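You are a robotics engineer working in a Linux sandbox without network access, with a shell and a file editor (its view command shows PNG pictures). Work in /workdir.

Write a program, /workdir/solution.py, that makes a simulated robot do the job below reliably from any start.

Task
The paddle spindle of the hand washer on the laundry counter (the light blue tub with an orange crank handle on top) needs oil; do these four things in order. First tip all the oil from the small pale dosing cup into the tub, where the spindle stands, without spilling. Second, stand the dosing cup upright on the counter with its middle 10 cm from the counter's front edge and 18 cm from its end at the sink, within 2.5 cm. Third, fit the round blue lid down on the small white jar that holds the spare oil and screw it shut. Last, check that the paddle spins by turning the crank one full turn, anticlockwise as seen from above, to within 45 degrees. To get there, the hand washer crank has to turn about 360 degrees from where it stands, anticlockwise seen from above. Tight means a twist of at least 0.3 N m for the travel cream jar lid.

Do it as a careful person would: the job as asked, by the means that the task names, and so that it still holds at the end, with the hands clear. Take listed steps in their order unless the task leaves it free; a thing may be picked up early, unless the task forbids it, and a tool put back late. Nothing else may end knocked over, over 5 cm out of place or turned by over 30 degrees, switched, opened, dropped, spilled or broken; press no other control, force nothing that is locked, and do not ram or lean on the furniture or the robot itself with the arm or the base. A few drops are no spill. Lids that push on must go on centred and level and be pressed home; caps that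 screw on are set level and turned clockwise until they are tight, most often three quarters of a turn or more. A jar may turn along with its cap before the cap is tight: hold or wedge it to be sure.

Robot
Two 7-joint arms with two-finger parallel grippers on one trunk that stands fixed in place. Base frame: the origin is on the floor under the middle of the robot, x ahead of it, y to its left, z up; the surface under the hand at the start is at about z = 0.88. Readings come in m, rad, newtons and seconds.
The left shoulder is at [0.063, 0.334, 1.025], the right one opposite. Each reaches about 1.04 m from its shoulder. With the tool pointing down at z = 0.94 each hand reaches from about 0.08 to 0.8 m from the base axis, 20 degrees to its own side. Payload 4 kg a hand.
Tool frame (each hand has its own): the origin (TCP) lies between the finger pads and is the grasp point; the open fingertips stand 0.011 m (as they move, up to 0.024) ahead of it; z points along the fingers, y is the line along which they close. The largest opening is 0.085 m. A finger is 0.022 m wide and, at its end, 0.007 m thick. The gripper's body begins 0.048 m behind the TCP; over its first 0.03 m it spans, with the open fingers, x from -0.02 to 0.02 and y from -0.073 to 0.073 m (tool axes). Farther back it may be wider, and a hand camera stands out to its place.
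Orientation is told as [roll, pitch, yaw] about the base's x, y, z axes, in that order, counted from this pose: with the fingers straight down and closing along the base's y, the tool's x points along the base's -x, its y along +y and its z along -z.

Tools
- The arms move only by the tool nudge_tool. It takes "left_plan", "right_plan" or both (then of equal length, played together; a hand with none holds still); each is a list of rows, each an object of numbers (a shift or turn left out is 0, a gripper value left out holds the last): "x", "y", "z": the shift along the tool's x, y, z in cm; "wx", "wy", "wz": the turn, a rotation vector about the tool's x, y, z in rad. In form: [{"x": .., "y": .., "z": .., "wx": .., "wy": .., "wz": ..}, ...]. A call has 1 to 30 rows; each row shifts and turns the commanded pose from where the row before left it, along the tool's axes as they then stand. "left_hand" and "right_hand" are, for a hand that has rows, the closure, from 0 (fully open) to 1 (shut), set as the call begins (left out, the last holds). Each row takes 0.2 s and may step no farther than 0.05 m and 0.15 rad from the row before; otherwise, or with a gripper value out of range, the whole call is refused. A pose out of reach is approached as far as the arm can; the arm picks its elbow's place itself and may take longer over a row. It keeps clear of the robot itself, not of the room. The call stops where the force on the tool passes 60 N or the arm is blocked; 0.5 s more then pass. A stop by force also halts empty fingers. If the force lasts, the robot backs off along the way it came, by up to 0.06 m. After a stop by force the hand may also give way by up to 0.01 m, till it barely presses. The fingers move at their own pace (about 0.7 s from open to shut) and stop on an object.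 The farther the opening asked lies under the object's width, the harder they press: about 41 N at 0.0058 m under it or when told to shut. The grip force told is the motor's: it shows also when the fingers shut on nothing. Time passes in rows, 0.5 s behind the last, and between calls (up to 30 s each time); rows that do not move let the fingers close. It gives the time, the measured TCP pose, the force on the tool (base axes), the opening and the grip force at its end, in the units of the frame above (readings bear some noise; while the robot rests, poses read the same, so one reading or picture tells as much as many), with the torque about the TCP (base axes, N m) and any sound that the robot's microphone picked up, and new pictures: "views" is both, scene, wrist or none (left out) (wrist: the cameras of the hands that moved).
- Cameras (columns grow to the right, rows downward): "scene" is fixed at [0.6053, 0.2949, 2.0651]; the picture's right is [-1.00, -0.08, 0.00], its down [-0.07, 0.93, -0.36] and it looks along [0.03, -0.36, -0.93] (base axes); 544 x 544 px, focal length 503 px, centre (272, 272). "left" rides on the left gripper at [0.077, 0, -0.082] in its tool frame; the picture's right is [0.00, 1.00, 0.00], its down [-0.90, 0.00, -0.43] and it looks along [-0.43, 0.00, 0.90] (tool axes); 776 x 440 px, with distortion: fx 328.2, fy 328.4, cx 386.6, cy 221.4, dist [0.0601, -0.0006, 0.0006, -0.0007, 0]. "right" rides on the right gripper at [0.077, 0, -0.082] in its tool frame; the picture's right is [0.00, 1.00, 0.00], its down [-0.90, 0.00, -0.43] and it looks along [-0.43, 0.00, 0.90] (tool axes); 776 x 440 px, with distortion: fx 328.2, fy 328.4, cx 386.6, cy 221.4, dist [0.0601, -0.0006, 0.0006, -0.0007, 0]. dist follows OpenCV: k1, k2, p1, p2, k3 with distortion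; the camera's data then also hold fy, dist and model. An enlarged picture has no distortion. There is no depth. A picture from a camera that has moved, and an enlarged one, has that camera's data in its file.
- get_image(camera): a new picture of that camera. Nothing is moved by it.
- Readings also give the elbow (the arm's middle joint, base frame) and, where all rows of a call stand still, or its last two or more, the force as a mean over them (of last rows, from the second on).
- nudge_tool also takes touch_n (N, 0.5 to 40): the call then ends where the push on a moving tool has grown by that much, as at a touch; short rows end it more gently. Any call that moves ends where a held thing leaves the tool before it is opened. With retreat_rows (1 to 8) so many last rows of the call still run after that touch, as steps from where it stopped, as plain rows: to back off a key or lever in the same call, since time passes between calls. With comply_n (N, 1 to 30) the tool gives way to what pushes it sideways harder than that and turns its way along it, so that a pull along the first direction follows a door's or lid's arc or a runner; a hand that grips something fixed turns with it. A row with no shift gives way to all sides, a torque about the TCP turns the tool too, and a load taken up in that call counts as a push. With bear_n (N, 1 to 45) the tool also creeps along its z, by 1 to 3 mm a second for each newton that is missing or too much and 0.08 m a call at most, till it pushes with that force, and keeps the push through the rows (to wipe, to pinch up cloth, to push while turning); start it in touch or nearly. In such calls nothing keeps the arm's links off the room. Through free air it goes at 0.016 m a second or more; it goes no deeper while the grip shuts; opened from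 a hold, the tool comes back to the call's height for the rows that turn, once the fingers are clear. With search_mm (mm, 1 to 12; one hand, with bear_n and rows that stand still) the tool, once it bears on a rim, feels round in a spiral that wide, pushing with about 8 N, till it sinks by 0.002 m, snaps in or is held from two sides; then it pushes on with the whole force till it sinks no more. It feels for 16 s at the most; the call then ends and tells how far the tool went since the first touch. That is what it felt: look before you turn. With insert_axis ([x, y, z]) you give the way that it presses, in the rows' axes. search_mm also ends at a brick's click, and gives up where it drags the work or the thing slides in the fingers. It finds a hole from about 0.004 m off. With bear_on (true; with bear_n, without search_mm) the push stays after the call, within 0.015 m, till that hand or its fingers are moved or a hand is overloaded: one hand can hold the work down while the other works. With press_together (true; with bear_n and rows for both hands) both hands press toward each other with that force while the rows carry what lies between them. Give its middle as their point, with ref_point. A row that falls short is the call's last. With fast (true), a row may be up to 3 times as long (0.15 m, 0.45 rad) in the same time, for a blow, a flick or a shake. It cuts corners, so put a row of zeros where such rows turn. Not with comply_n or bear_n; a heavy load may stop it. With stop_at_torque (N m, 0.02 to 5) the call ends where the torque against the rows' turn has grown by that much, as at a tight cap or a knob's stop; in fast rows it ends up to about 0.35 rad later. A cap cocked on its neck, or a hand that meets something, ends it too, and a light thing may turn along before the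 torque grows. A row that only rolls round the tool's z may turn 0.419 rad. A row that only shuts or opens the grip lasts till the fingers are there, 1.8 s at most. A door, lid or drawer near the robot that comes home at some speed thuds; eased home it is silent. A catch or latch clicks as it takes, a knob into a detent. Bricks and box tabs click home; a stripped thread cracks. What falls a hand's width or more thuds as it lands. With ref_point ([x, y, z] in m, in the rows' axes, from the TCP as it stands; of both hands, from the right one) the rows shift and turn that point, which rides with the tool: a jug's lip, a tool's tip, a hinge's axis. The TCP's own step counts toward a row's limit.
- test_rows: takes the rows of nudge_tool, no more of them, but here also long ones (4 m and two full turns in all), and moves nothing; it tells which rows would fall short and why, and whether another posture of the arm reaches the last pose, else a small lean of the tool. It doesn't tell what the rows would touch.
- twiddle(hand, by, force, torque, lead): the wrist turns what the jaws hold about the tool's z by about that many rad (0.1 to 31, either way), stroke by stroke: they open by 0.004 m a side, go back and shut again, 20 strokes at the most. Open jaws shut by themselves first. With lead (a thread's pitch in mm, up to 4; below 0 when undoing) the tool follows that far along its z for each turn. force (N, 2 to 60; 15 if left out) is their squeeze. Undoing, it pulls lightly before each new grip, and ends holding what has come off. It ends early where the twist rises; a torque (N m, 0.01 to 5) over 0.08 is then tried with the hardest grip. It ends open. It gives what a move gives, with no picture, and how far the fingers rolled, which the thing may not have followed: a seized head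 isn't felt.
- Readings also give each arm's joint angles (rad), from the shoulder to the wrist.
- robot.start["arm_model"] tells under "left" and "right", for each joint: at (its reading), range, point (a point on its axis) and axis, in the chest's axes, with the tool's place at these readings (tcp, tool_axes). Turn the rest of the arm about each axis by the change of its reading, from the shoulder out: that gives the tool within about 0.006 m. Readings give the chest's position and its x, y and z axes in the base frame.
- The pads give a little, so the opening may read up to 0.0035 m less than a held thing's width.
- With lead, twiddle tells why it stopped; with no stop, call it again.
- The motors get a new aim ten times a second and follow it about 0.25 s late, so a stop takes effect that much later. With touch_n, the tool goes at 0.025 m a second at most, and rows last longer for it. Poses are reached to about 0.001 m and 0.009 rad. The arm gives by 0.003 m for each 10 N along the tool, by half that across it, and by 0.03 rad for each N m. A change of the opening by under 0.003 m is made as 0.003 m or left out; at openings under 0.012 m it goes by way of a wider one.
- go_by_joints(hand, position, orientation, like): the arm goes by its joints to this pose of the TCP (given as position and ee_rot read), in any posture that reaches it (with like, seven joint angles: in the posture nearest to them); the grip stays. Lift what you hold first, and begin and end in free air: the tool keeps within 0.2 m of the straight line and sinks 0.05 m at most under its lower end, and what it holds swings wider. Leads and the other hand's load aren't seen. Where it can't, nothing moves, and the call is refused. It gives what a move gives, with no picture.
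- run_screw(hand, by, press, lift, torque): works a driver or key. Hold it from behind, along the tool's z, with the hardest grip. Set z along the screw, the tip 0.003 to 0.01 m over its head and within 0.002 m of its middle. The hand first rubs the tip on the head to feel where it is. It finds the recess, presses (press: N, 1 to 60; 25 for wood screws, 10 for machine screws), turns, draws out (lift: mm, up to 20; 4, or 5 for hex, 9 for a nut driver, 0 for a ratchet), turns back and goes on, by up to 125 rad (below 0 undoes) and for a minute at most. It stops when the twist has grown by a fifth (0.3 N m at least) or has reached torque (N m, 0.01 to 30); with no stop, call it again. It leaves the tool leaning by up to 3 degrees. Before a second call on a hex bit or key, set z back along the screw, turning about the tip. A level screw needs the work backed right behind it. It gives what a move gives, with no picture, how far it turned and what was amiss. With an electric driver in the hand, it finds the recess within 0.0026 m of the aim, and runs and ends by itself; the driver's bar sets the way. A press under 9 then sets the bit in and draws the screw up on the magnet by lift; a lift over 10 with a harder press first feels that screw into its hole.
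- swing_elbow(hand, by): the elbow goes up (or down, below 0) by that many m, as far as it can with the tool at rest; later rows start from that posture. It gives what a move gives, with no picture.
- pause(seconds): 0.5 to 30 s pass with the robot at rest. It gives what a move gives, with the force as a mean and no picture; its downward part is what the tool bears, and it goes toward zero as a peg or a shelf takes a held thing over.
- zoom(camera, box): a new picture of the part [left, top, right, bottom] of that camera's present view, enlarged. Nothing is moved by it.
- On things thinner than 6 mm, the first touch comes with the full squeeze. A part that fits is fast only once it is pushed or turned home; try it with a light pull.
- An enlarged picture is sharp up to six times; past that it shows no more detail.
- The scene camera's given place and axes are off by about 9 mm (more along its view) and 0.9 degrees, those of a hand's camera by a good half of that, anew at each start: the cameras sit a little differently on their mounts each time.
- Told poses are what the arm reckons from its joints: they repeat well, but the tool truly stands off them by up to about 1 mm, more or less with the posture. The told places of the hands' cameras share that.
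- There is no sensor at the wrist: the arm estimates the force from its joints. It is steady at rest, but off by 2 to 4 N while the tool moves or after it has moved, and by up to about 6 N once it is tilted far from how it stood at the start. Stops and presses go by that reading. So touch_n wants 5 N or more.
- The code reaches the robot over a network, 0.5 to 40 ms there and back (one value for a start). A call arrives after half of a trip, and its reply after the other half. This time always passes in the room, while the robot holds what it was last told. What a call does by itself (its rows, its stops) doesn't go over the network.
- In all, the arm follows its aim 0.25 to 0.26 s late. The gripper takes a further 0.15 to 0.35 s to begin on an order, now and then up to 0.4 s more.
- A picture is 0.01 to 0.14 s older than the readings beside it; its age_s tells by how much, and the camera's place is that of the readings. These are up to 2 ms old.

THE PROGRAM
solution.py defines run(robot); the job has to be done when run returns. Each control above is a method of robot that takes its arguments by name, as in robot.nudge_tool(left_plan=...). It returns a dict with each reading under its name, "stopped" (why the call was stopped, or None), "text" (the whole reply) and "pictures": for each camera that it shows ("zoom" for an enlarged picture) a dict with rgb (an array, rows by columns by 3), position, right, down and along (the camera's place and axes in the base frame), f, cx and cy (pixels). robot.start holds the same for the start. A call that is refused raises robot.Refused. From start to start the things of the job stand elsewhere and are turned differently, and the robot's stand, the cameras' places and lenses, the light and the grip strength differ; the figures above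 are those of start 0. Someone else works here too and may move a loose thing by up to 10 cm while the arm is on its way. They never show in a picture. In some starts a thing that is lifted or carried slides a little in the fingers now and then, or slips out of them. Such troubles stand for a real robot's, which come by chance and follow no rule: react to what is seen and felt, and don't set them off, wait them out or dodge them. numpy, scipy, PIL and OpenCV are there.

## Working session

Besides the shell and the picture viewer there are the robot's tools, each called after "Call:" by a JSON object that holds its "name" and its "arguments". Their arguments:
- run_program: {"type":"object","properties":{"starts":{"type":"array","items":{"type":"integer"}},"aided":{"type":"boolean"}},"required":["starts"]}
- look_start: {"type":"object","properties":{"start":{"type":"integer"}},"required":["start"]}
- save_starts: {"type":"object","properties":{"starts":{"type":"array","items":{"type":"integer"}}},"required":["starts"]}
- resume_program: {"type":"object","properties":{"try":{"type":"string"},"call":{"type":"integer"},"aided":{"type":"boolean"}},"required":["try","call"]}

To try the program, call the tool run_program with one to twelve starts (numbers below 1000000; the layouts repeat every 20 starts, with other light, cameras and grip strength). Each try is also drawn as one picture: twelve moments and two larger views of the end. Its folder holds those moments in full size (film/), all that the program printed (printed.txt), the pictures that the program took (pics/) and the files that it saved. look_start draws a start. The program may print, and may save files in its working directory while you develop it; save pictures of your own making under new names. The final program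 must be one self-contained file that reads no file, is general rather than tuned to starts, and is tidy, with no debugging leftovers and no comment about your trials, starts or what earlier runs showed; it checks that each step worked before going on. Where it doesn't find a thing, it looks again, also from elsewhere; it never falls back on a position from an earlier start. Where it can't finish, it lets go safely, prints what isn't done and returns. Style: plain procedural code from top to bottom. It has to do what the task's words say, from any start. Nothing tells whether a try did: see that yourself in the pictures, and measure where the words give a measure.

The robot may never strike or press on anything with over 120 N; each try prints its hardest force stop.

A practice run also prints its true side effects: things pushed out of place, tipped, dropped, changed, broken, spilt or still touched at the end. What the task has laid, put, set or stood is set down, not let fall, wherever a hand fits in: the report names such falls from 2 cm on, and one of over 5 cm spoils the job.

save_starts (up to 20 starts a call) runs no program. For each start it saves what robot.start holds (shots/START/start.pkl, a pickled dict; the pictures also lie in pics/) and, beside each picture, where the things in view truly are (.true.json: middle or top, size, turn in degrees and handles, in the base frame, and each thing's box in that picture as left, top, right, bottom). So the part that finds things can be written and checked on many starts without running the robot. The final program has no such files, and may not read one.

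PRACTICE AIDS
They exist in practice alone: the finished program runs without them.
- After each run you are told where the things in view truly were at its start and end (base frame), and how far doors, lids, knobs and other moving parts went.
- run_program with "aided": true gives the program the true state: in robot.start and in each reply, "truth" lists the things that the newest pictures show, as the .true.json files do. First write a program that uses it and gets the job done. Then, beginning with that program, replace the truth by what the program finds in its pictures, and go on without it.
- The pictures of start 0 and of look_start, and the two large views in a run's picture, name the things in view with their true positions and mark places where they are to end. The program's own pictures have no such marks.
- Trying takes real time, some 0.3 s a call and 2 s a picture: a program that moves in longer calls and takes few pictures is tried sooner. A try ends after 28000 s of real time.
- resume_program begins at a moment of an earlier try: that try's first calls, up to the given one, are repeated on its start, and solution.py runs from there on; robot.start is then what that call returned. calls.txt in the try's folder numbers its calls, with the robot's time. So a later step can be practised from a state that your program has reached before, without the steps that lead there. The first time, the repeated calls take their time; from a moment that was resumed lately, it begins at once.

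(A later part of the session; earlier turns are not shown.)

```bash
cd /workdir; ls; ls dev; wc -l dev/main.py; sed -n 1,330p dev/main.py
```

```text
dev
pics
runs
shots
solution.py
start0
base.py
c1.py
data.py
ds.py
e1.py
e10.py
e11.py
e12.py
e13.py
e2.py
e3.py
e4.py
e5.py
e6.py
e7.py
e8.py
e9.py
fake.py
fitik.py
jaw.py
k2.py
kin.py
lg.sh
log.py
main.py
main_v1.py
mont.py
mounts.pkl
plan.py
rect.py
see.py
show.sh
sim.py
t1.py
t2.py
t3.py
tri.py
v1.py
v2.py
v3.py
v4.py
v5.py
v6.py
wrap.py
x1.py
810 dev/main.py
"""Oils the hand washer, stands the dosing cup, screws the jar shut and turns the crank once.

The left hand carries the cup and the lid; the right hand holds the jar and turns the crank.
Everything is found with the hand cameras. Lengths are in m, angles in degrees.
"""
import itertools

import cv2
import numpy as np
from scipy.ndimage import gaussian_filter1d
from scipy.optimize import least_squares
from scipy.signal import fftconvolve, find_peaks
from scipy.spatial.transform import Rotation

UP = np.array([0.0, 0.0, 1.0])
COUNTER = 0.88
SHOULDER = {"left": np.array([0.063, 0.334, 1.025]), "right": np.array([0.063, -0.334, 1.025])}
HAND_LENGTH = 0.3095  # from the wrist's middle to the TCP
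CRANK_RADIUS = 0.063
SEATED_LID = 0.931

# Round things: height of the top, outer and inner radius there, least score that counts as found.
RIMS = {"cup": (0.935, 0.028, 0.0252, 0.42), "jar": (0.927, 0.026, 0.0218, 0.42),
        "lid": (0.892, 0.0283, None, 0.6), "tub": (1.04, 0.1295, 0.1262, 0.27)}
# How the left hand takes them: height of the TCP, leans in order of liking, roll, opening before.
GRASPS = {"cup": (0.910, (55, 45, 38), 0, 0.085), "lid": (0.902, (0,), -126, 0.075)}
# The hand and the wrist as balls (x, y, z, radius) in the tool frame.
HAND = np.array(
    [[0, side * y, z, r] for side in (-1, 1)
     for y, z, r in ((0.036, 0.006, 0.014), (0.042, -0.018, 0.017), (0.052, -0.042, 0.021), (0.048, -0.07, 0.024))]
    + [[0, 0, -0.075, 0.027], [-0.038, 0, -0.095, 0.027], [0.081, 0, -0.094, 0.023]]
    + [[0.055, 0.025, -0.15, 0.025], [0.055, -0.025, -0.15, 0.025], [0, 0, -0.29, 0.06]]
    + [[0, 0, -z, 0.04] for z in (0.125, 0.155, 0.185, 0.215, 0.245)])
# Places to look from, for the left and the right hand: x, y, z, heading, lean, roll.
SURVEY = [((0.40, 0.20, 1.22, 0, 0, 90), (0.36, -0.20, 1.25, 0, 0, -90)),
          ((0.52, 0.18, 1.15, -20, 0, 0), (0.45, -0.18, 1.25, 20, 0, 0)),
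          ((0.40, 0.24, 1.12, -10, 25, 0), (0.40, -0.12, 1.25, 35, 25, 0)),
          ((0.46, 0.10, 1.22, -30, 50, 0), (0.46, -0.27, 1.28, 10, 40, 0)),
          ((0.38, 0.34, 1.20, 0, 20, 0), (0.30, -0.30, 1.20, 0, 20, 0))]
SECOND_SURVEY = [((0.50, 0.36, 1.25, 0, 30, 0), (0.40, 0.02, 1.25, 40, 10, 0)),
                 ((0.40, 0.05, 1.25, -35, 20, 0), (0.50, -0.32, 1.33, 0, 35, 0)),
                 ((0.32, 0.20, 1.22, -20, 15, 0), (0.36, -0.42, 1.22, 0, 10, 0))]
LOOKOUTS = [(0.38, -0.14), (0.52, -0.04), (0.36, 0.10), (0.52, 0.22), (0.36, 0.34)]
REST = {"left": (0.50, 0.42, 1.16, 10, 0, -45), "right": (0.45, -0.50, 1.25, 40, 50, 0)}
# A pose in free air for each arm, and the plain posture that it takes up there.
HUB = {"left": ((0.58, 0.10, 1.24, -25, 25, 0), [0.4, 0.3, 0, 1.0, 0, 1.4, 0]),
       "right": ((0.58, -0.28, 1.28, 6, 30, 0), [0.1, 0.2, 0, 1.1, 0, 1.3, 0])}

NOW = {}    # the newest readings
MOUNT = {}  # each camera's offset from its TCP and its turn, in the camera's told axes
PLACE = {}  # where the things were last seen
HELD = {}   # what the left hand carries, and the lean of its grip


class Stuck(Exception):
    """A step can't be finished."""


class Slipped(Stuck):
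    """The carried thing has left the fingers."""


# ---------------------------------------------------------------- geometry

def pose(hand):
    turn = Rotation.from_euler("xyz", NOW[hand + "_ee_rot"]).as_matrix()
    return np.array(NOW[hand + "_position"]), turn @ np.diag([-1.0, 1.0, -1.0])


def aim(heading, lean=0.0, roll=0.0):
    """Tool axes with the fingers leaning from straight down toward a heading, the camera on top."""
    return Rotation.from_euler("ZYZ", [heading, 180 - lean, 180 + roll], degrees=True).as_matrix()


def station(x, y, z, heading, lean, roll):
    return np.array([x, y, z]), aim(heading, lean, roll)


def way(heading):
    angle = np.radians(heading)
    return np.stack([np.cos(angle), np.sin(angle), 0 * angle], axis=-1)


def bearing(a, b):
    return np.degrees(np.arctan2(b[1] - a[1], b[0] - a[0]))


def at(p, z):
    return np.array([p[0], p[1], z])


def apart(a, b):
    return np.hypot(a[0] - b[0], a[1] - b[1])


def swung(p, R, centre, angle):
    """The pose turned anticlockwise about the upright axis through a centre."""
    turn = Rotation.from_euler("z", angle, degrees=True).as_matrix()
    return centre + turn @ (p - centre), turn @ R


def subdivide(poses, step=0.04, turn=0.13):
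    fine = [poses[0]]
    for (p0, R0), (p1, R1) in zip(poses, poses[1:]):
        w = Rotation.from_matrix(R0.T @ R1).as_rotvec()
        n = int(max(np.linalg.norm(p1 - p0) / step, np.linalg.norm(w) / turn)) + 1
        fine += [(p0 + (p1 - p0) * i / n, R0 @ Rotation.from_rotvec(w * i / n).as_matrix()) for i in range(1, n + 1)]
    return fine


# ---------------------------------------------------------------- planning

def washer_top():
    """Bridge, crank and handle as upright cylinders (x, y, radius, top)."""
    tub, bridge, crank = PLACE["tub"][:2], way(PLACE["bridge"])[:2], way(PLACE["crank"])[:2]
    return np.array([[*(tub + s * bridge), 0.02, 1.082] for s in np.arange(0, 0.13, 0.015)]
                    + [[*(tub + s * crank), 0.017, 1.098] for s in np.arange(0, 0.07, 0.015)]
                    + [[*(tub + CRANK_RADIUS * crank), 0.013, 1.15]])


def obstacles(*without):
    """The washer, the small things, the robot's trunk and the window sill as upright cylinders."""
    sill = PLACE["corner"] + 10.55 * way(PLACE["inward"])
    posts = [[*PLACE[kind][:2], RIMS[kind][1], PLACE[kind][2]] for kind in RIMS if kind not in (*without, *HELD)]
    return np.vstack([washer_top(), posts, [-0.06, 0, 0.08, 2.0], [*sill[:2], 10, 1.21]])


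def clearance(balls, p, R, posts):
    centres = p + balls[:, :3] @ R.T
    beside = np.linalg.norm(centres[:, None, :2] - posts[:, :2], axis=2) - posts[:, 2]
    above = centres[:, None, 2] - posts[:, 3]
    return (np.hypot(beside.clip(0), above.clip(0)) - balls[:, 3:]).min()


def wrist(p, R):
    return p - HAND_LENGTH * R[:, 2]


def stretch(hand, p, R):
    return np.linalg.norm(wrist(p, R) - SHOULDER[hand])


def free_grip(hand, tcp, leans, roll, room, posts):
    """Heading and lean of a grip that is clear of the obstacles and leaves the wrist some room from the shoulder.

    A grip from the side keeps the wrist bent, as a straight one flips over on the way.
    """
    outward = bearing(SHOULDER[hand], tcp)
    choices = []
    for off, lean in itertools.product(range(-100, 101, 5), leans):
        R = aim(outward + off, lean, roll)
        cramped = max(0, room - apart(wrist(tcp, R), SHOULDER[hand]))
        short = max(0, stretch(hand, tcp + 0.06 * UP, R) - 0.72, cramped - 0.06)
        tight = max(0, 0.035 - clearance(HAND, tcp, R, posts))
        if abs(roll - off) < 160 and (lean == 0 or abs(off) >= 30 or hand == "right"):
            cost = abs(off) + 2 * abs(lean - leans[0]) + 1500 * cramped + 20000 * short + 4000 * tight
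            choices.append((cost, outward + off, lean))
    return min(choices)[1:]


def tipping_path(spot, heading, side, posts):
    """Poses that tip the held cup to one side with its lip over a spot, as low as the washer allows."""
    lean = HELD["cup"]
    axis = aim(0, lean).T @ UP
    rim = (RIMS["cup"][0] - GRASPS["cup"][0]) * axis
    balls = np.vstack([HAND, [*(rim - 0.012 * axis), 0.03], [*(rim - 0.04 * axis), 0.027]])
    poses, heights = [], []
    for share in np.linspace(0, 1, 11):
        R = aim(heading, lean + share * (121 - 1.6 * lean), side * share * 137)
        mouth = R @ axis
        lip = mouth * mouth[2] - UP + max(0, 0.5 - 2 * share) * side * way(heading - 90)
        p = spot - R @ rim - RIMS["cup"][2] * lip / np.linalg.norm(lip)
        poses.append((p, R))
        clear = (z for z in np.arange(1.09, 1.3, 0.01) if clearance(balls, p + z * UP, R, posts) > 0.018)
        heights.append(next(clear, 1.3))
    return [(p + max(heights[max(0, i - 1):i + 2]) * UP, R) for i, (p, R) in enumerate(poses)]


def plan_pour():
    """The lowest tipping path whose stream misses the bridge, the crank and the tub's wall."""
    tub, top, posts = at(PLACE["tub"], 0), washer_top(), obstacles()
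    best, least = None, np.inf
    for angle, off, side in itertools.product(range(0, 360, 15), (30, 20), (-1, 1)):
        spot = tub + 0.06 * way(angle)
        heading = bearing(SHOULDER["left"], spot) + side * off
        gap = min(min(0.11 - apart(p, tub), (apart(p, top.T) - top[:, 2]).min())
                  for p in (spot, spot + 0.02 * side * way(heading - 90)))
        if gap < 0.025:
            continue
        path = tipping_path(spot, heading, side, posts)
        beyond = max(0, max(stretch("left", p, R) for p, R in path) - 0.70)
        cost = np.mean([p[2] for p, _ in path[4:9]]) - 2 * min(gap, 0.04) - 0.001 * off + 10 * beyond
        if cost < least:
            best, least = path, cost
    return best


# ---------------------------------------------------------------- moving

def send(robot, **arguments):
    """One call of the arms; tells why it was stopped, if it was."""
    NOW.update(robot.nudge_tool(**arguments))
    if HELD and (NOW["left_width"] < 0.035 or "left the tool" in str(NOW["stopped"])):
        kind, _ = HELD.popitem()
        PLACE[kind] = at(NOW["left_position"], RIMS[kind][0])
        raise Slipped(f"the {kind} slipped out of the fingers")
    return NOW["stopped"]


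def move(robot, paths, step=0.04, turn=0.13, **options):
    """Takes each hand through its poses; tells why it was stopped, if it was."""
    plans = {}
    for hand, poses in paths.items():
        fine = subdivide([pose(hand), *poses], step, turn)
        rows = [(*(100 * R0.T @ (p1 - p0)), *Rotation.from_matrix(R0.T @ R1).as_rotvec())
                for (p0, R0), (p1, R1) in zip(fine, fine[1:])]
        plans[hand + "_plan"] = [dict(zip(("x", "y", "z", "wx", "wy", "wz"), map(float, row))) for row in rows]
    length = max(map(len, plans.values()))
    for first in range(0, length, 30):
        part = {name: (rows + [{}] * (length - len(rows)))[first:first + 30] for name, rows in plans.items()}
        if send(robot, **part, **options):
            break
    return NOW["stopped"]


def go(robot, hand, poses, step=0.04, turn=0.13):
    """A move through free air that has to arrive."""
    for _ in range(3):
        if move(robot, {hand: poses}, step, turn):
            raise Stuck(f"the {hand} arm was stopped: {NOW['stopped']}")
        poses = poses[-1:]
        p, R = pose(hand)
        if np.linalg.norm(p - poses[0][0]) < 0.004 and Rotation.from_matrix(R.T @ poses[0][1]).magnitude() < 0.05:
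            return
    raise Stuck(f"the {hand} arm doesn't reach {np.round(poses[0][0], 2)}")


def arc(hand, start, end):
    """Poses from one to another on which the wrist goes round the shoulder instead of cutting close by it."""
    turn = Rotation.from_matrix(start[1].T @ end[1]).as_rotvec()
    first, last = (at(wrist(*each) - SHOULDER[hand], 0) for each in (start, end))
    poses = []
    for share in np.linspace(0, 1, 7):
        R = start[1] @ Rotation.from_rotvec(share * turn).as_matrix()
        out = first + share * (last - first)
        out *= np.interp(share, (0, 1), np.linalg.norm([first, last], axis=1)) / np.linalg.norm(out)
        poses.append((at(SHOULDER[hand] + out + HAND_LENGTH * R[:, 2], np.interp(share, (0, 1), (start[0][2], end[0][2]))), R))
    return poses


def crossing(hand, p, R, lowest=0.99):
    """The way to a pose: up as far as the things on the counter ask, across and down."""
    p0, R0 = pose(hand)
    posts = obstacles()
    balls, posts = np.vstack([HAND, [0, 0, 0, 0.04]]), posts[posts[:, 3] < 1.2]
    needed = min(0.015, *(clearance(balls, *each, posts) - 0.002 for each in ((at(p0, max(p0[2], lowest)), R0), (p, R))))
    for floor in lowest + np.arange(0, 0.25, 0.02):
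        poses = arc(hand, (at(p0, max(p0[2], floor)), R0), (at(p, max(p[2], floor)), R))
        if all(clearance(balls, *each, posts) > needed for each in subdivide(poses)):
            break
    return poses + [(p, R)]


def travel(robot, hand, p, R, lowest=0.99, step=0.04):
    go(robot, hand, crossing(hand, p, R, lowest), step)


def straighten(robot, hand):
    """Long moves let the elbow sink and wind the wrist up; this restores the plain posture."""
    place, posture = HUB[hand]
    p, R = station(*place)
    move(robot, {hand: crossing(hand, p, R)})
    if NOW["stopped"] or pose(hand)[0][2] < 1.2:
        raise Stuck(f"the {hand} arm doesn't get clear of the counter")
    turn = Rotation.from_matrix(R @ np.diag([-1.0, 1.0, -1.0])).as_euler("xyz")
    NOW.update(robot.go_by_joints(hand=hand, position=p.tolist(), orientation=turn.tolist(), like=posture))


def rise(robot, hand, by):
    p, R = pose(hand)
    go(robot, hand, [(p + by * UP, R)], step=0.02)


def grip(robot, hand, width):
    """Sets the opening and tells what it then reads."""
    send(robot, **{hand + "_plan": [{}], hand + "_hand": 1 - width / 0.085})
    return NOW[hand + "_width"]


def release(robot, width):
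    HELD.clear()
    grip(robot, "left", width)


# ---------------------------------------------------------------- seeing

def view_of(hand):
    picture = NOW["pictures"][hand]
    axes = np.column_stack([picture["right"], picture["down"], picture["along"]])
    return dict(picture, hand=hand, tcp=pose(hand)[0], axes=axes, rgb=picture["rgb"].astype(np.float32))


def look(robot, *hands):
    send(robot, **{hand + "_plan": [{}] for hand in hands}, views="wrist")
    return [view_of(hand) for hand in hands]


def camera(view, mounts=MOUNT):
    mount = mounts[view["hand"]]
    return view["tcp"] + view["axes"] @ mount[:3], view["axes"] @ Rotation.from_rotvec(mount[3:]).as_matrix()


def sample(view, points):
    """The colours that a view shows at a table of points, and which of them it sees beside its fingers."""
    origin, axes = camera(view)
    x, y, z = np.moveaxis(((points - origin) @ axes).astype(np.float32), -1, 0)
    ray = (x + 1j * y) / z.clip(1e-3)
    r2 = (ray.real ** 2 + ray.imag ** 2).clip(0, 4)
    k1, k2, p1, p2 = map(float, view["dist"][:4])
    ray = ray * (1 + k1 * r2 + k2 * r2 ** 2 + ray * (p2 - 1j * p1)) + 2 * r2 * (p2 + 1j * p1)
    u = (view["cx"] - 0.5 + view["f"] * ray.real).clip(-9, 9999).astype(np.float32)
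    v = (view["cy"] - 0.5 + view["fy"] * ray.imag).clip(-9, 9999).astype(np.float32)
    height, width = view["rgb"].shape[:2]
    aside = abs(u - view["cx"])
    fingers = (aside > 105) & (v > view["cy"] + 35 + 0.45 * (aside - 140).clip(0))
    seen = (r2 < 4) & (u > 1) & (u < width - 2) & (v > 1) & (v < height - 10) & ~fingers
    return cv2.remap(view["rgb"], u, v, cv2.INTER_LINEAR, borderMode=cv2.BORDER_REPLICATE), seen


def grid(low, high, z, step):
```

```bash
cd /workdir; sed -n 330,830p dev/main.py
```

```text
def grid(low, high, z, step):
    x, y = np.meshgrid(np.arange(low[0], high[0], step), np.arange(low[1], high[1], step), indexing="ij")
    return np.dstack([x, y, np.full_like(x, z)])


def tie_points(views, height, step=0.002, half=8, reach=9):
    """Spots on the counter that two views both show: the views' numbers and where each puts the spot."""
    points = grid((0.2, -0.45), (0.8, 0.7), height, step)
    plans, usable, ties = [], [], []
    for view in views:
        rgb, seen = sample(view, points)
        plans.append(cv2.GaussianBlur(rgb.mean(2), (0, 0), 0.8))
        usable.append(cv2.erode(seen.astype(np.uint8), np.ones((19, 19))))
    wide = half + reach
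    for i, j in itertools.combinations(range(len(views)), 2):
        shared = np.pad((usable[i] & usable[j])[wide:-wide, wide:-wide], wide)
        corners = cv2.goodFeaturesToTrack(plans[i], 80, 0.02, 7, mask=shared, blockSize=7)
        for c, r in [] if corners is None else corners[:, 0].astype(int):
            match = cv2.matchTemplate(plans[j][r - wide:r + wide + 1, c - wide:c + wide + 1],
                                      plans[i][r - half:r + half + 1, c - half:c + half + 1], cv2.TM_CCOEFF_NORMED)
            a, b = np.unravel_index(match.argmax(), match.shape)
            if match[a, b] < 0.93 or min(a, b) == 0 or max(a, b) == 2 * reach:
                continue
            m = match[a - 1:a + 2, b - 1:b + 2]
            skew = (m[0, 2] + m[2, 0] - m[0, 0] - m[2, 2]) / 4
            bend = np.array([[2 * m[1, 1] - m[0, 1] - m[2, 1], skew], [skew, 2 * m[1, 1] - m[1, 0] - m[1, 2]]])
            if np.linalg.eigvalsh(bend)[0] > 0.01:
                shift = np.linalg.solve(2 * bend, [m[2, 1] - m[0, 1], m[1, 2] - m[1, 0]]) + [a - reach, b - reach]
                ties.append((i, j, points[r, c], points[r, c] + at(shift * step, 0)))
    return ties


def calibrate(views):
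    """Corrects the cameras' mounts so that the views agree on the flat things on the counter."""
    height = COUNTER + 0.003
    ties = tie_points(views, height)
    if len(ties) < 60:
        return False
    first, second, spot_first, spot_second = map(np.array, zip(*ties))
    origins, axes = map(np.array, zip(*map(camera, views)))
    rays = [(n, np.einsum("nji,nj->ni", axes[n], spot - origins[n]))
            for n, spot in ((first, spot_first), (second, spot_second))]
    told = np.r_[MOUNT["left"], MOUNT["right"]]

    def misfit(x):
        origins, axes = map(np.array, zip(*(camera(view, {"left": x[:6], "right": x[6:]}) for view in views)))
        slants, spots = [], []
        for n, ray in rays:
            dx, dy, dz = np.einsum("nij,nj->in", axes[n], ray)
            slants.append((dx + 1j * dy) / -dz)
            spots.append(origins[n, 0] + 1j * origins[n, 1] + slants[-1] * (origins[n, 2] - height))
        parallax = slants[0] - slants[1]
        gap = (spots[0] - spots[1]) * abs(parallax) / parallax
        return np.r_[gap.imag / 0.0003, gap.real / np.hypot(0.0003, 0.001 * abs(parallax)),
                     (x - told) / np.tile(np.repeat([0.006, 0.012], 3), 2)]

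    x = told
    for loss in ("soft_l1", "cauchy"):
        x = least_squares(misfit, x, loss=loss, x_scale=0.003).x
    MOUNT.update(left=x[:6], right=x[6:])
    return True


def shade(kind, rgb):
    """A value that is high on a thing's top: blueness for the lid, brightness for the pale rims."""
    return (rgb[..., 2] - rgb[..., 0]) / 128 if kind == "lid" else np.log(rgb.mean(-1) + 20)


def find_ring(views, kind, near=None, reach=0.12, top=None):
    """The place where the views show a thing's round top best, or None."""
    height, outer, inner, enough = RIMS[kind]
    step = 0.003 if kind == "tub" else 0.002 if near is None else 0.001
    low, high = ((0.12, -0.56), (0.98, 0.66)) if near is None else (near - reach - outer, near + reach + outer)
    points = grid(low, high, top or height, step)
    span = np.arange(-int(outer / step) - 3, int(outer / step) + 4) * step
    offset = span[:, None] + 1j * span + 1e-9
    ring = np.exp(-((abs(offset) - outer) / step - 0.3) ** 2)
    if inner:
        ring -= np.exp(-((abs(offset) - inner) / step + 0.3) ** 2)
    ring /= abs(ring).sum()
    outward = np.conj(offset) / abs(offset)
    edges, lines, cover = 0, 0, 0.0
    for view in views:
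        rgb, seen = sample(view, points)
        dx, dy = np.gradient(cv2.GaussianBlur(shade(kind, rgb), (0, 0), 0.7))
        edge = seen * (dx + 1j * dy) / np.sqrt(dx ** 2 + dy ** 2 + 0.03 ** 2)
        edges, lines, cover = edges + edge, lines + edge ** 2, cover + seen
    score = fftconvolve(edges, outward * ring, "same").real + fftconvolve(lines, outward ** 2 * abs(ring), "same").real
    score /= 2 * fftconvolve(cover, abs(ring), "same") + 0.1 + 0.1 * len(views)
    other = PLACE.get({"cup": "jar", "jar": "cup"}.get(kind))
    if other is not None:
        score[np.linalg.norm(points[..., :2] - other[:2], axis=2) < 0.035] = 0
    best = np.unravel_index(score.argmax(), score.shape)
    return points[best] if score[best] > enough else None


def fit_ring(view, kind, centre):
    """Centre, radius and fit (0 to 1) of the outline of a thing's top, from a near guess."""
    centre, radius = centre.copy(), RIMS[kind][1]
    spokes = way(np.arange(0, 360, 4))
    model = spokes + UP
    for reach in (0.004, 0.0025, 0.0015):
        along = np.arange(-reach - 0.001, reach + 0.0011, 0.0002)
        rgb, seen = sample(view, centre + (radius + along)[:, None] * spokes[:, None])
        fall = -gaussian_filter1d(shade(kind, rgb), 1.5, order=1)[:, 5:-5]
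        edge, clear = along[5:-5][fall.argmax(1)], seen.all(1) * (50 * fall.max(1)).clip(0, 1)
        change = np.zeros(3)
        for scale in (0.003, 0.002, 0.001, 0.0007, 0.0005, 0.0005):
            weight = clear / (1 + ((edge - model @ change) / scale) ** 2) ** 2
            change = np.linalg.solve(model.T * weight @ model + 0.01 * np.eye(3), model.T @ (weight * edge))
        centre[:2] += change[:2]
        radius += change[2]
    return centre, radius, weight.mean()


def measure(view, kind, near, reach=0.12, top=None):
    """The exact place of a thing's top in a close view, or None."""
    rough = find_ring([view], kind, near, reach, top)
    if rough is None:
        return None
    centre, radius, fit = fit_ring(view, kind, rough)
    return centre if fit > 0.2 and abs(radius - RIMS[kind][1]) < 0.002 else None


def find_washer(views):
    """Notes the tub's middle and the directions of its crank and its bridge; tells whether it could."""
    tub = find_ring(views, "tub")
    if tub is None:
        return False
    ahead, aside = way(np.arange(360))[:, None], way(np.arange(360) + 90)[:, None]
    rod = np.array([0.008 * way(a) + z * UP for a in range(0, 360, 45) for z in np.linspace(1.105, 1.145, 5)])
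    bar = at(tub, 1.08) + np.linspace(0.08, 0.115, 8)[:, None] * ahead
    orange, white, cover = np.zeros((3, 360))
    for view in views:
        rgb, seen = sample(view, at(tub, 0) + CRANK_RADIUS * ahead + rod)
        orange += (seen & (rgb[..., 0] > 1.2 * rgb[..., 1]) & (rgb[..., 0] > 1.6 * rgb[..., 2])).mean(1)
        cover += seen.mean(1)
        strips = [sample(view, bar + s * aside) for s in (-0.027, -0.009, 0.009, 0.027)]
        red = np.array([np.log(rgb[..., 0] + 20) for rgb, _ in strips])
        white += ((red[1:3].min(0) - red[::3].max(0)) * np.all([seen for _, seen in strips], 0)).mean(1)
    orange, white = gaussian_filter1d([orange / (cover + 0.2), white], 4, mode="wrap")
    if orange.max() < 0.45 or white.max() < 0.08:
        return False
    PLACE.update(tub=tub, crank=float(orange.argmax()), bridge=float(white.argmax()))
    return True


def first_line(points, lines, normal, within):
    """Distance along a normal, and strength, of the farthest long straight edge across it."""
    distance = points[within] @ way(normal)
    bins = np.round((distance - distance.min()) / 0.002).astype(int)
    count = np.bincount(bins)
    across = (lines[within] * np.exp(-2j * np.radians(normal))).real.clip(0)
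    strength = np.bincount(bins, across) / count.clip(count.max() / 2)
    peaks, _ = find_peaks(strength, height=0.6 * strength.max(), prominence=0.15)
    return (distance.min() + 0.002 * peaks[-1], strength[peaks[-1]]) if len(peaks) else (0, 0)


def find_counter(views):
    """Notes the counter's front corner at the sink and the way inward; tells whether it could."""
    points = grid((0.12, -0.58), (0.68, 0.3), COUNTER, 0.002)
    layers = []
    for view in views:
        rgb, seen = sample(view, points)
        dx, dy = np.gradient(np.log(cv2.GaussianBlur(rgb, (0, 0), 0.8) + 15), axis=(0, 1))
        layers.append(np.where(seen, ((dx + 1j * dy) ** 2).sum(2) / (dx ** 2 + dy ** 2 + 0.02 ** 2).sum(2), np.nan))
    layers = np.array(layers)
    shown = (~np.isnan(layers)).sum(0) > 1
    lines = np.zeros(shown.shape, complex)
    lines[shown] = np.nanmedian(layers.real[:, shown], 0) + 1j * np.nanmedian(layers.imag[:, shown], 0)
    in_front = shown & (points[..., 0] < 0.5) & (points[..., 1] > -0.25)
    fronts = {normal: first_line(points, lines, normal, in_front) for normal in np.arange(-8, 8.1, 0.5)}
    inward = max(fronts, key=lambda normal: fronts[normal][1])
    front, front_strength = fronts[inward]
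    depth = points @ way(inward) - front
    end, end_strength = first_line(points, lines, inward + 90, shown & (depth > 0) & (depth < 0.3) & (points[..., 1] < -0.15))
    if min(front_strength, end_strength) < 0.4:
        return False
    PLACE.update(corner=front * way(inward) + end * way(inward + 90), inward=inward)
    return True


def oil_in_cup(view):
    """Whether the floor of the held cup looks olive rather than grey."""
    floor = at(view["tcp"], view["tcp"][2] - 0.02) + np.linspace(0.002, 0.012, 6)[:, None, None] * way(np.arange(0, 360, 20))
    rgb, _ = sample(view, floor)
    return (rgb[..., 1] > 1.4 * rgb[..., 2]).mean() > 0.3


def search(robot, kind):
    """Looks over the counter for a thing that isn't where it was, from the nearest lookout on."""
    views = []
    for spot in sorted(LOOKOUTS, key=lambda spot: apart(spot, PLACE[kind])):
        travel(robot, "left", at(spot, 1.18), aim(bearing(SHOULDER["left"], spot), 0 if HELD else 15))
        views += look(robot, "left")
        found = find_ring(views, kind)
        if found is not None and len(views) > 1:
            PLACE[kind] = found
            return
    raise Stuck(f"the {kind} isn't to be seen")


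def still_there(robot, view, kind, within=0.015):
    """Notes where a thing stands now, searching if need be; tells whether that is near its old place."""
    found = measure(view, kind, PLACE[kind])
    if found is None:
        search(robot, kind)
        return False
    moved = apart(found, PLACE[kind])
    PLACE[kind] = found
    return moved < within


def look_at_washer(robot):
    views = []
    for back, turn in ((0.07, 10), (0.14, -10), (0.16, 40)):
        travel(robot, "right", at(PLACE["tub"], 1.3) - back * way(turn), aim(turn, 35))
        views += look(robot, "right")
        if find_washer(views):
            return
    raise Stuck("the washer isn't to be seen")


# ---------------------------------------------------------------- the steps

def survey(robot):
    """Looks at the counter from several sides, calibrates the cameras and finds all the things."""
    views = [view_of("left"), view_of("right")]
    for view in views:
        MOUNT[view["hand"]] = np.r_[(view["position"] - view["tcp"]) @ view["axes"], 0, 0, 0]
    for stations in (SURVEY, SECOND_SURVEY):
        for left, right in stations:
            if move(robot, {"left": [station(*left)], "right": [station(*right)]}):
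                raise Stuck(f"the arms were stopped: {NOW['stopped']}")
            views += look(robot, "left", "right")
        calibrated = calibrate(views)
        for kind in ("cup", "jar", "lid"):
            PLACE[kind] = find_ring(views, kind)
        missing = [kind for kind in ("cup", "jar", "lid") if PLACE[kind] is None]
        missing += [name for name, find in (("washer", find_washer), ("counter's edges", find_counter)) if not find(views)]
        if calibrated and not missing:
            break
    if missing:
        raise Stuck("not found: " + ", ".join(missing))
    go(robot, "right", [station(*REST["right"])])


def pick_up(robot, kind):
    """Finds the cup or the lid again from close by and lifts it a little with the left hand."""
    height, leans, roll, opening = GRASPS[kind]
    straighten(robot, "left")
    for _ in range(8):
        grip(robot, "left", 0.085)
        heading, lean = free_grip("left", at(PLACE[kind], height), leans, roll, 0.33, obstacles(kind))
        R = aim(heading, lean, roll)
        travel(robot, "left", at(PLACE[kind], height + 0.09) - 0.04 * at(R[:, 0], 0), R)
        NOW.update(robot.swing_elbow(hand="left", by=0.2))
        if not still_there(robot, *look(robot, "left"), kind):
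            continue
        grasp = at(PLACE[kind], height)
        go(robot, "left", [(at(grasp, RIMS[kind][0] + 0.03), R)])
        grip(robot, "left", opening)
        if not move(robot, {"left": [(grasp, R)]}, step=0.005, touch_n=10):
            found = measure(*look(robot, "left"), kind, PLACE[kind], reach=0.01)
            if found is not None and apart(found, grasp) < 0.006 and abs(grip(robot, "left", 0) - 0.055) < 0.008:
                HELD[kind] = lean
                go(robot, "left", [(grasp + 0.02 * UP, R)], step=0.007)
                return
        grip(robot, "left", 0.085)
        rise(robot, "left", 0.07)
    raise Stuck(f"the {kind} couldn't be gripped")


def set_down(robot, place):
    """Lowers what the left hand holds until it stands at a place, lets go and rises."""
    (kind, lean), = HELD.items()
    height, _, roll, _ = GRASPS[kind]
    heading, _ = free_grip("left", at(place, height), (lean,), roll, 0.33, obstacles())
    R = aim(heading, lean, roll)
    travel(robot, "left", at(place, height + 0.02), R, lowest=height + 0.07)
    if not move(robot, {"left": [(at(place, height - 0.016), R)]}, step=0.002, touch_n=5):
        raise Stuck(f"the {kind} didn't meet the counter")
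    release(robot, 0.085)
    PLACE[kind] = at(place, RIMS[kind][0])
    go(robot, "left", [(at(place, height + 0.07), R), (at(place, height + 0.09) - 0.04 * at(R[:, 0], 0), R)], step=0.02)


def pour_oil(robot):
    for _ in range(5):
        if not HELD:
            pick_up(robot, "cup")
        path = plan_pour()
        p, R = pose("left")
        outward = bearing(SHOULDER["left"], PLACE["tub"])
        side = np.sign(np.cross(p - SHOULDER["left"], R[:, 2])[2])
        above = at(SHOULDER["left"], 1.2) + 0.73 * way(outward), aim(outward + 20 * side, HELD["cup"])
        travel(robot, "left", *above, step=0.025)
        tub = find_ring(look(robot, "left", "right"), "tub", PLACE["tub"])
        if tub is None or apart(tub, PLACE["tub"]) > 0.012:
            travel(robot, "left", *station(0.42, 0.15, 1.2, -20, HELD["cup"], 0), step=0.025)
            look_at_washer(robot)
            go(robot, "right", [station(*REST["right"])])
            continue
        go(robot, "left", [(above[0], path[0][1])])
        NOW.update(robot.swing_elbow(hand="left", by=0.2))
        travel(robot, "left", *path[0], lowest=1.17, step=0.02)
        go(robot, "left", path[1:], step=0.01, turn=0.05)
        NOW.update(robot.pause(seconds=4))
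        go(robot, "left", path[::-1])
        travel(robot, "left", above[0], path[0][1], lowest=1.17)
        if not oil_in_cup(*look(robot, "left")):
            return
    raise Stuck("oil is left in the cup")


def stand_cup(robot):
    goal = PLACE["corner"] + 0.10 * way(PLACE["inward"]) + 0.18 * way(PLACE["inward"] + 90)
    for _ in range(4):
        try:
            if not HELD:
                pick_up(robot, "cup")
            set_down(robot, goal)
        except Slipped as slip:
            print(f"Once more: {slip}.")
            continue
        still_there(robot, *look(robot, "left"), "cup")
        if apart(PLACE["cup"], goal) < 0.015:
            return
    raise Stuck("the cup doesn't stand at its place")


def held_lid(view):
    """From the TCP to the middle of the held lid's top; its size in the picture gives its depth."""
    centre, radius, fit = fit_ring(view, "lid", view["tcp"] - (GRASPS["lid"][0] - RIMS["lid"][0]) * UP)
    origin, _ = camera(view)
    return origin + (centre - origin) * RIMS["lid"][1] / radius - view["tcp"] if fit > 0.35 else None


def start_lid(robot):
    """Sets the held lid on the jar and runs it down the thread; tells whether it then sits there."""
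    for _ in range(5):
        R = aim(bearing(SHOULDER["left"], PLACE["jar"]), 0, GRASPS["lid"][2])
        travel(robot, "left", at(PLACE["jar"], 0.98) - 0.06 * R[:, 0], R, lowest=0.97, step=0.03)
        view, = look(robot, "left")
        if still_there(robot, view, "jar"):
            break
    else:
        raise Stuck("the jar keeps moving")
    lid = held_lid(view)
    if lid is None:
        set_down(robot, PLACE["lid"])
        return False
    seat = at(PLACE["jar"], SEATED_LID) - lid
    go(robot, "left", [(at(seat, 0.98), R), (seat + 0.014 * UP, R)], step=0.02)
    if not move(robot, {"left": [(seat - 0.006 * UP, R)]}, step=0.001, touch_n=6):
        return False
    send(robot, left_plan=[{}] * 4, bear_n=20)
    for _ in range(3):
        if send(robot, left_plan=[{"wz": 0.1}] * 13, bear_n=20, stop_at_torque=0.6, ref_point=(R.T @ lid).tolist()):
            break
    release(robot, 0.08)
    rise(robot, "left", 0.06)
    R = aim(bearing(SHOULDER["left"], PLACE["jar"]), 0, 40)
    go(robot, "left", [(at(PLACE["jar"], 1.02) - 0.04 * R[:, 0], R)])
    found = measure(*look(robot, "left"), "lid", PLACE["jar"], reach=0.02, top=SEATED_LID + 0.001)
    if found is None:
        return False
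    PLACE.update(lid=found, jar=at(found, RIMS["jar"][0]))
    return True


def tighten_lid(robot):
    """The right hand holds the jar while the left, leaning out of its way, turns the lid tight."""
    jar = at(PLACE["jar"], 0)
    heading, lean = free_grip("right", jar + 0.902 * UP, (62,), 0, 0.265, obstacles("jar", "lid"))
    hold, hold_axes = jar + 0.902 * UP - 0.008 * way(heading), aim(heading, lean)
    lead = np.clip(bearing(SHOULDER["left"], jar) + 135 - heading, -10, 30)
    R = aim(heading + 180 + lead, 30, 180)
    grasp = jar + 0.9255 * UP - 0.018 * R[:, 2]
    stroke = [swung(grasp, R, jar, -angle) for angle in np.arange(0, lead + 31, 2)]
    waiting = grasp + 0.08 * way(heading) + 0.1 * UP
    go(robot, "left", [(waiting, R)])
    straighten(robot, "right")
    travel(robot, "right", hold + 0.05 * UP, hold_axes)
    go(robot, "right", [(hold, hold_axes)], step=0.01)
    if abs(grip(robot, "right", 0) - 0.054) > 0.006:
        raise Stuck("the right hand didn't get hold of the jar")
    go(robot, "left", [(grasp - 0.04 * R[:, 2], R), (grasp, R)], step=0.015)
    tight = False
    for _ in range(12):
        if abs(grip(robot, "left", 0) - 0.058) > 0.004:
            break
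        tight = "torque" in str(move(robot, {"left": stroke[1:]}, stop_at_torque=0.8))
        grip(robot, "left", 0.075)
        if NOW["stopped"] or tight:
            break
        go(robot, "left", stroke[::3][::-1])
    grip(robot, "left", 0.08)
    p, turned = pose("left")
    go(robot, "left", [(p - 0.05 * turned[:, 2], turned), (waiting, R)])
    travel(robot, "left", *station(*REST["left"]))
    grip(robot, "right", 0.085)
    rise(robot, "right", 0.1)
    if not tight:
        raise Stuck("the lid didn't come tight")
    if measure(*look(robot, "right"), "lid", jar, reach=0.02, top=SEATED_LID) is None:
        raise Stuck("the lid isn't seen on the jar")


def close_jar(robot):
    for _ in range(5):
        try:
            if not HELD:
                pick_up(robot, "lid")
            if start_lid(robot):
                return tighten_lid(robot)
        except Slipped as slip:
            print(f"Once more: {slip}.")
    raise Stuck("the lid doesn't sit on the jar")


def turn_crank(robot):
    """The handle is fixed to the crank, so the hand turns with it, a quarter of a turn at a time."""
    grip(robot, "right", 0.06)
    straighten(robot, "right")
    look_at_washer(robot)
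    start, turned = PLACE["crank"] - PLACE["bridge"], 0
    for _ in range(5):
        tub, angle, outward = at(PLACE["tub"], 0), PLACE["crank"], bearing(SHOULDER["right"], PLACE["tub"])
        while turned < 358:
            off = (angle - outward + 50) % 90 - 50
            by = min(45 - off, 360 - turned)
            grasp, R = tub + CRANK_RADIUS * way(angle) + 1.13 * UP, aim(outward + off, 45)
            if pose("right")[0][2] > 1.16:
                go(robot, "right", [(grasp + 0.07 * UP, R)])
                if move(robot, {"right": [(grasp, R)]}, step=0.005, touch_n=8):
                    break
            else:
                go(robot, "right", [(grasp, R)])
            if abs(grip(robot, "right", 0) - 0.0235) > 0.005:
                break
            go(robot, "right", [swung(grasp, R, tub, part) for part in np.linspace(0, by, int(by / 4) + 2)[1:]])
            grip(robot, "right", 0.06)
            angle, turned = angle + by, turned + by
        grip(robot, "right", 0.06)
        rise(robot, "right", 0.08)
        look_at_washer(robot)
        turned += (PLACE["crank"] - PLACE["bridge"] - start - turned + 180) % 360 - 180
        if turned > 340:
            return
    raise Stuck(f"the crank turned by {turned:.0f} degrees only")


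def let_go(robot):
    """Puts back what is carried, opens both hands and lifts them clear."""
    try:
        if HELD:
            set_down(robot, PLACE[next(iter(HELD))])
    except (Stuck, robot.Refused) as trouble:
        print(f"Not put back: {trouble}.")
    HELD.clear()
    for hand in ("left", "right"):
        grip(robot, hand, 0.085)
        p, R = pose(hand)
        move(robot, {hand: [(at(p, max(p[2], 1.22)), R)]}, step=0.02)


def run(robot):
    for notes in (NOW, MOUNT, PLACE, HELD):
        notes.clear()
    NOW.update(robot.start)
    steps = [("pour the oil into the tub", pour_oil), ("stand the cup at its place", stand_cup),
             ("screw the lid on the jar", close_jar), ("turn the crank once", turn_crank)]
    try:
        survey(robot)
        while steps:
            steps[0][1](robot)
            print(f"Done: {steps.pop(0)[0]}.")
    except (Stuck, robot.Refused) as trouble:
        print(f"Stopped: {trouble}. Not done: {'; '.join(name for name, _ in steps)}.")
        let_go(robot)
```

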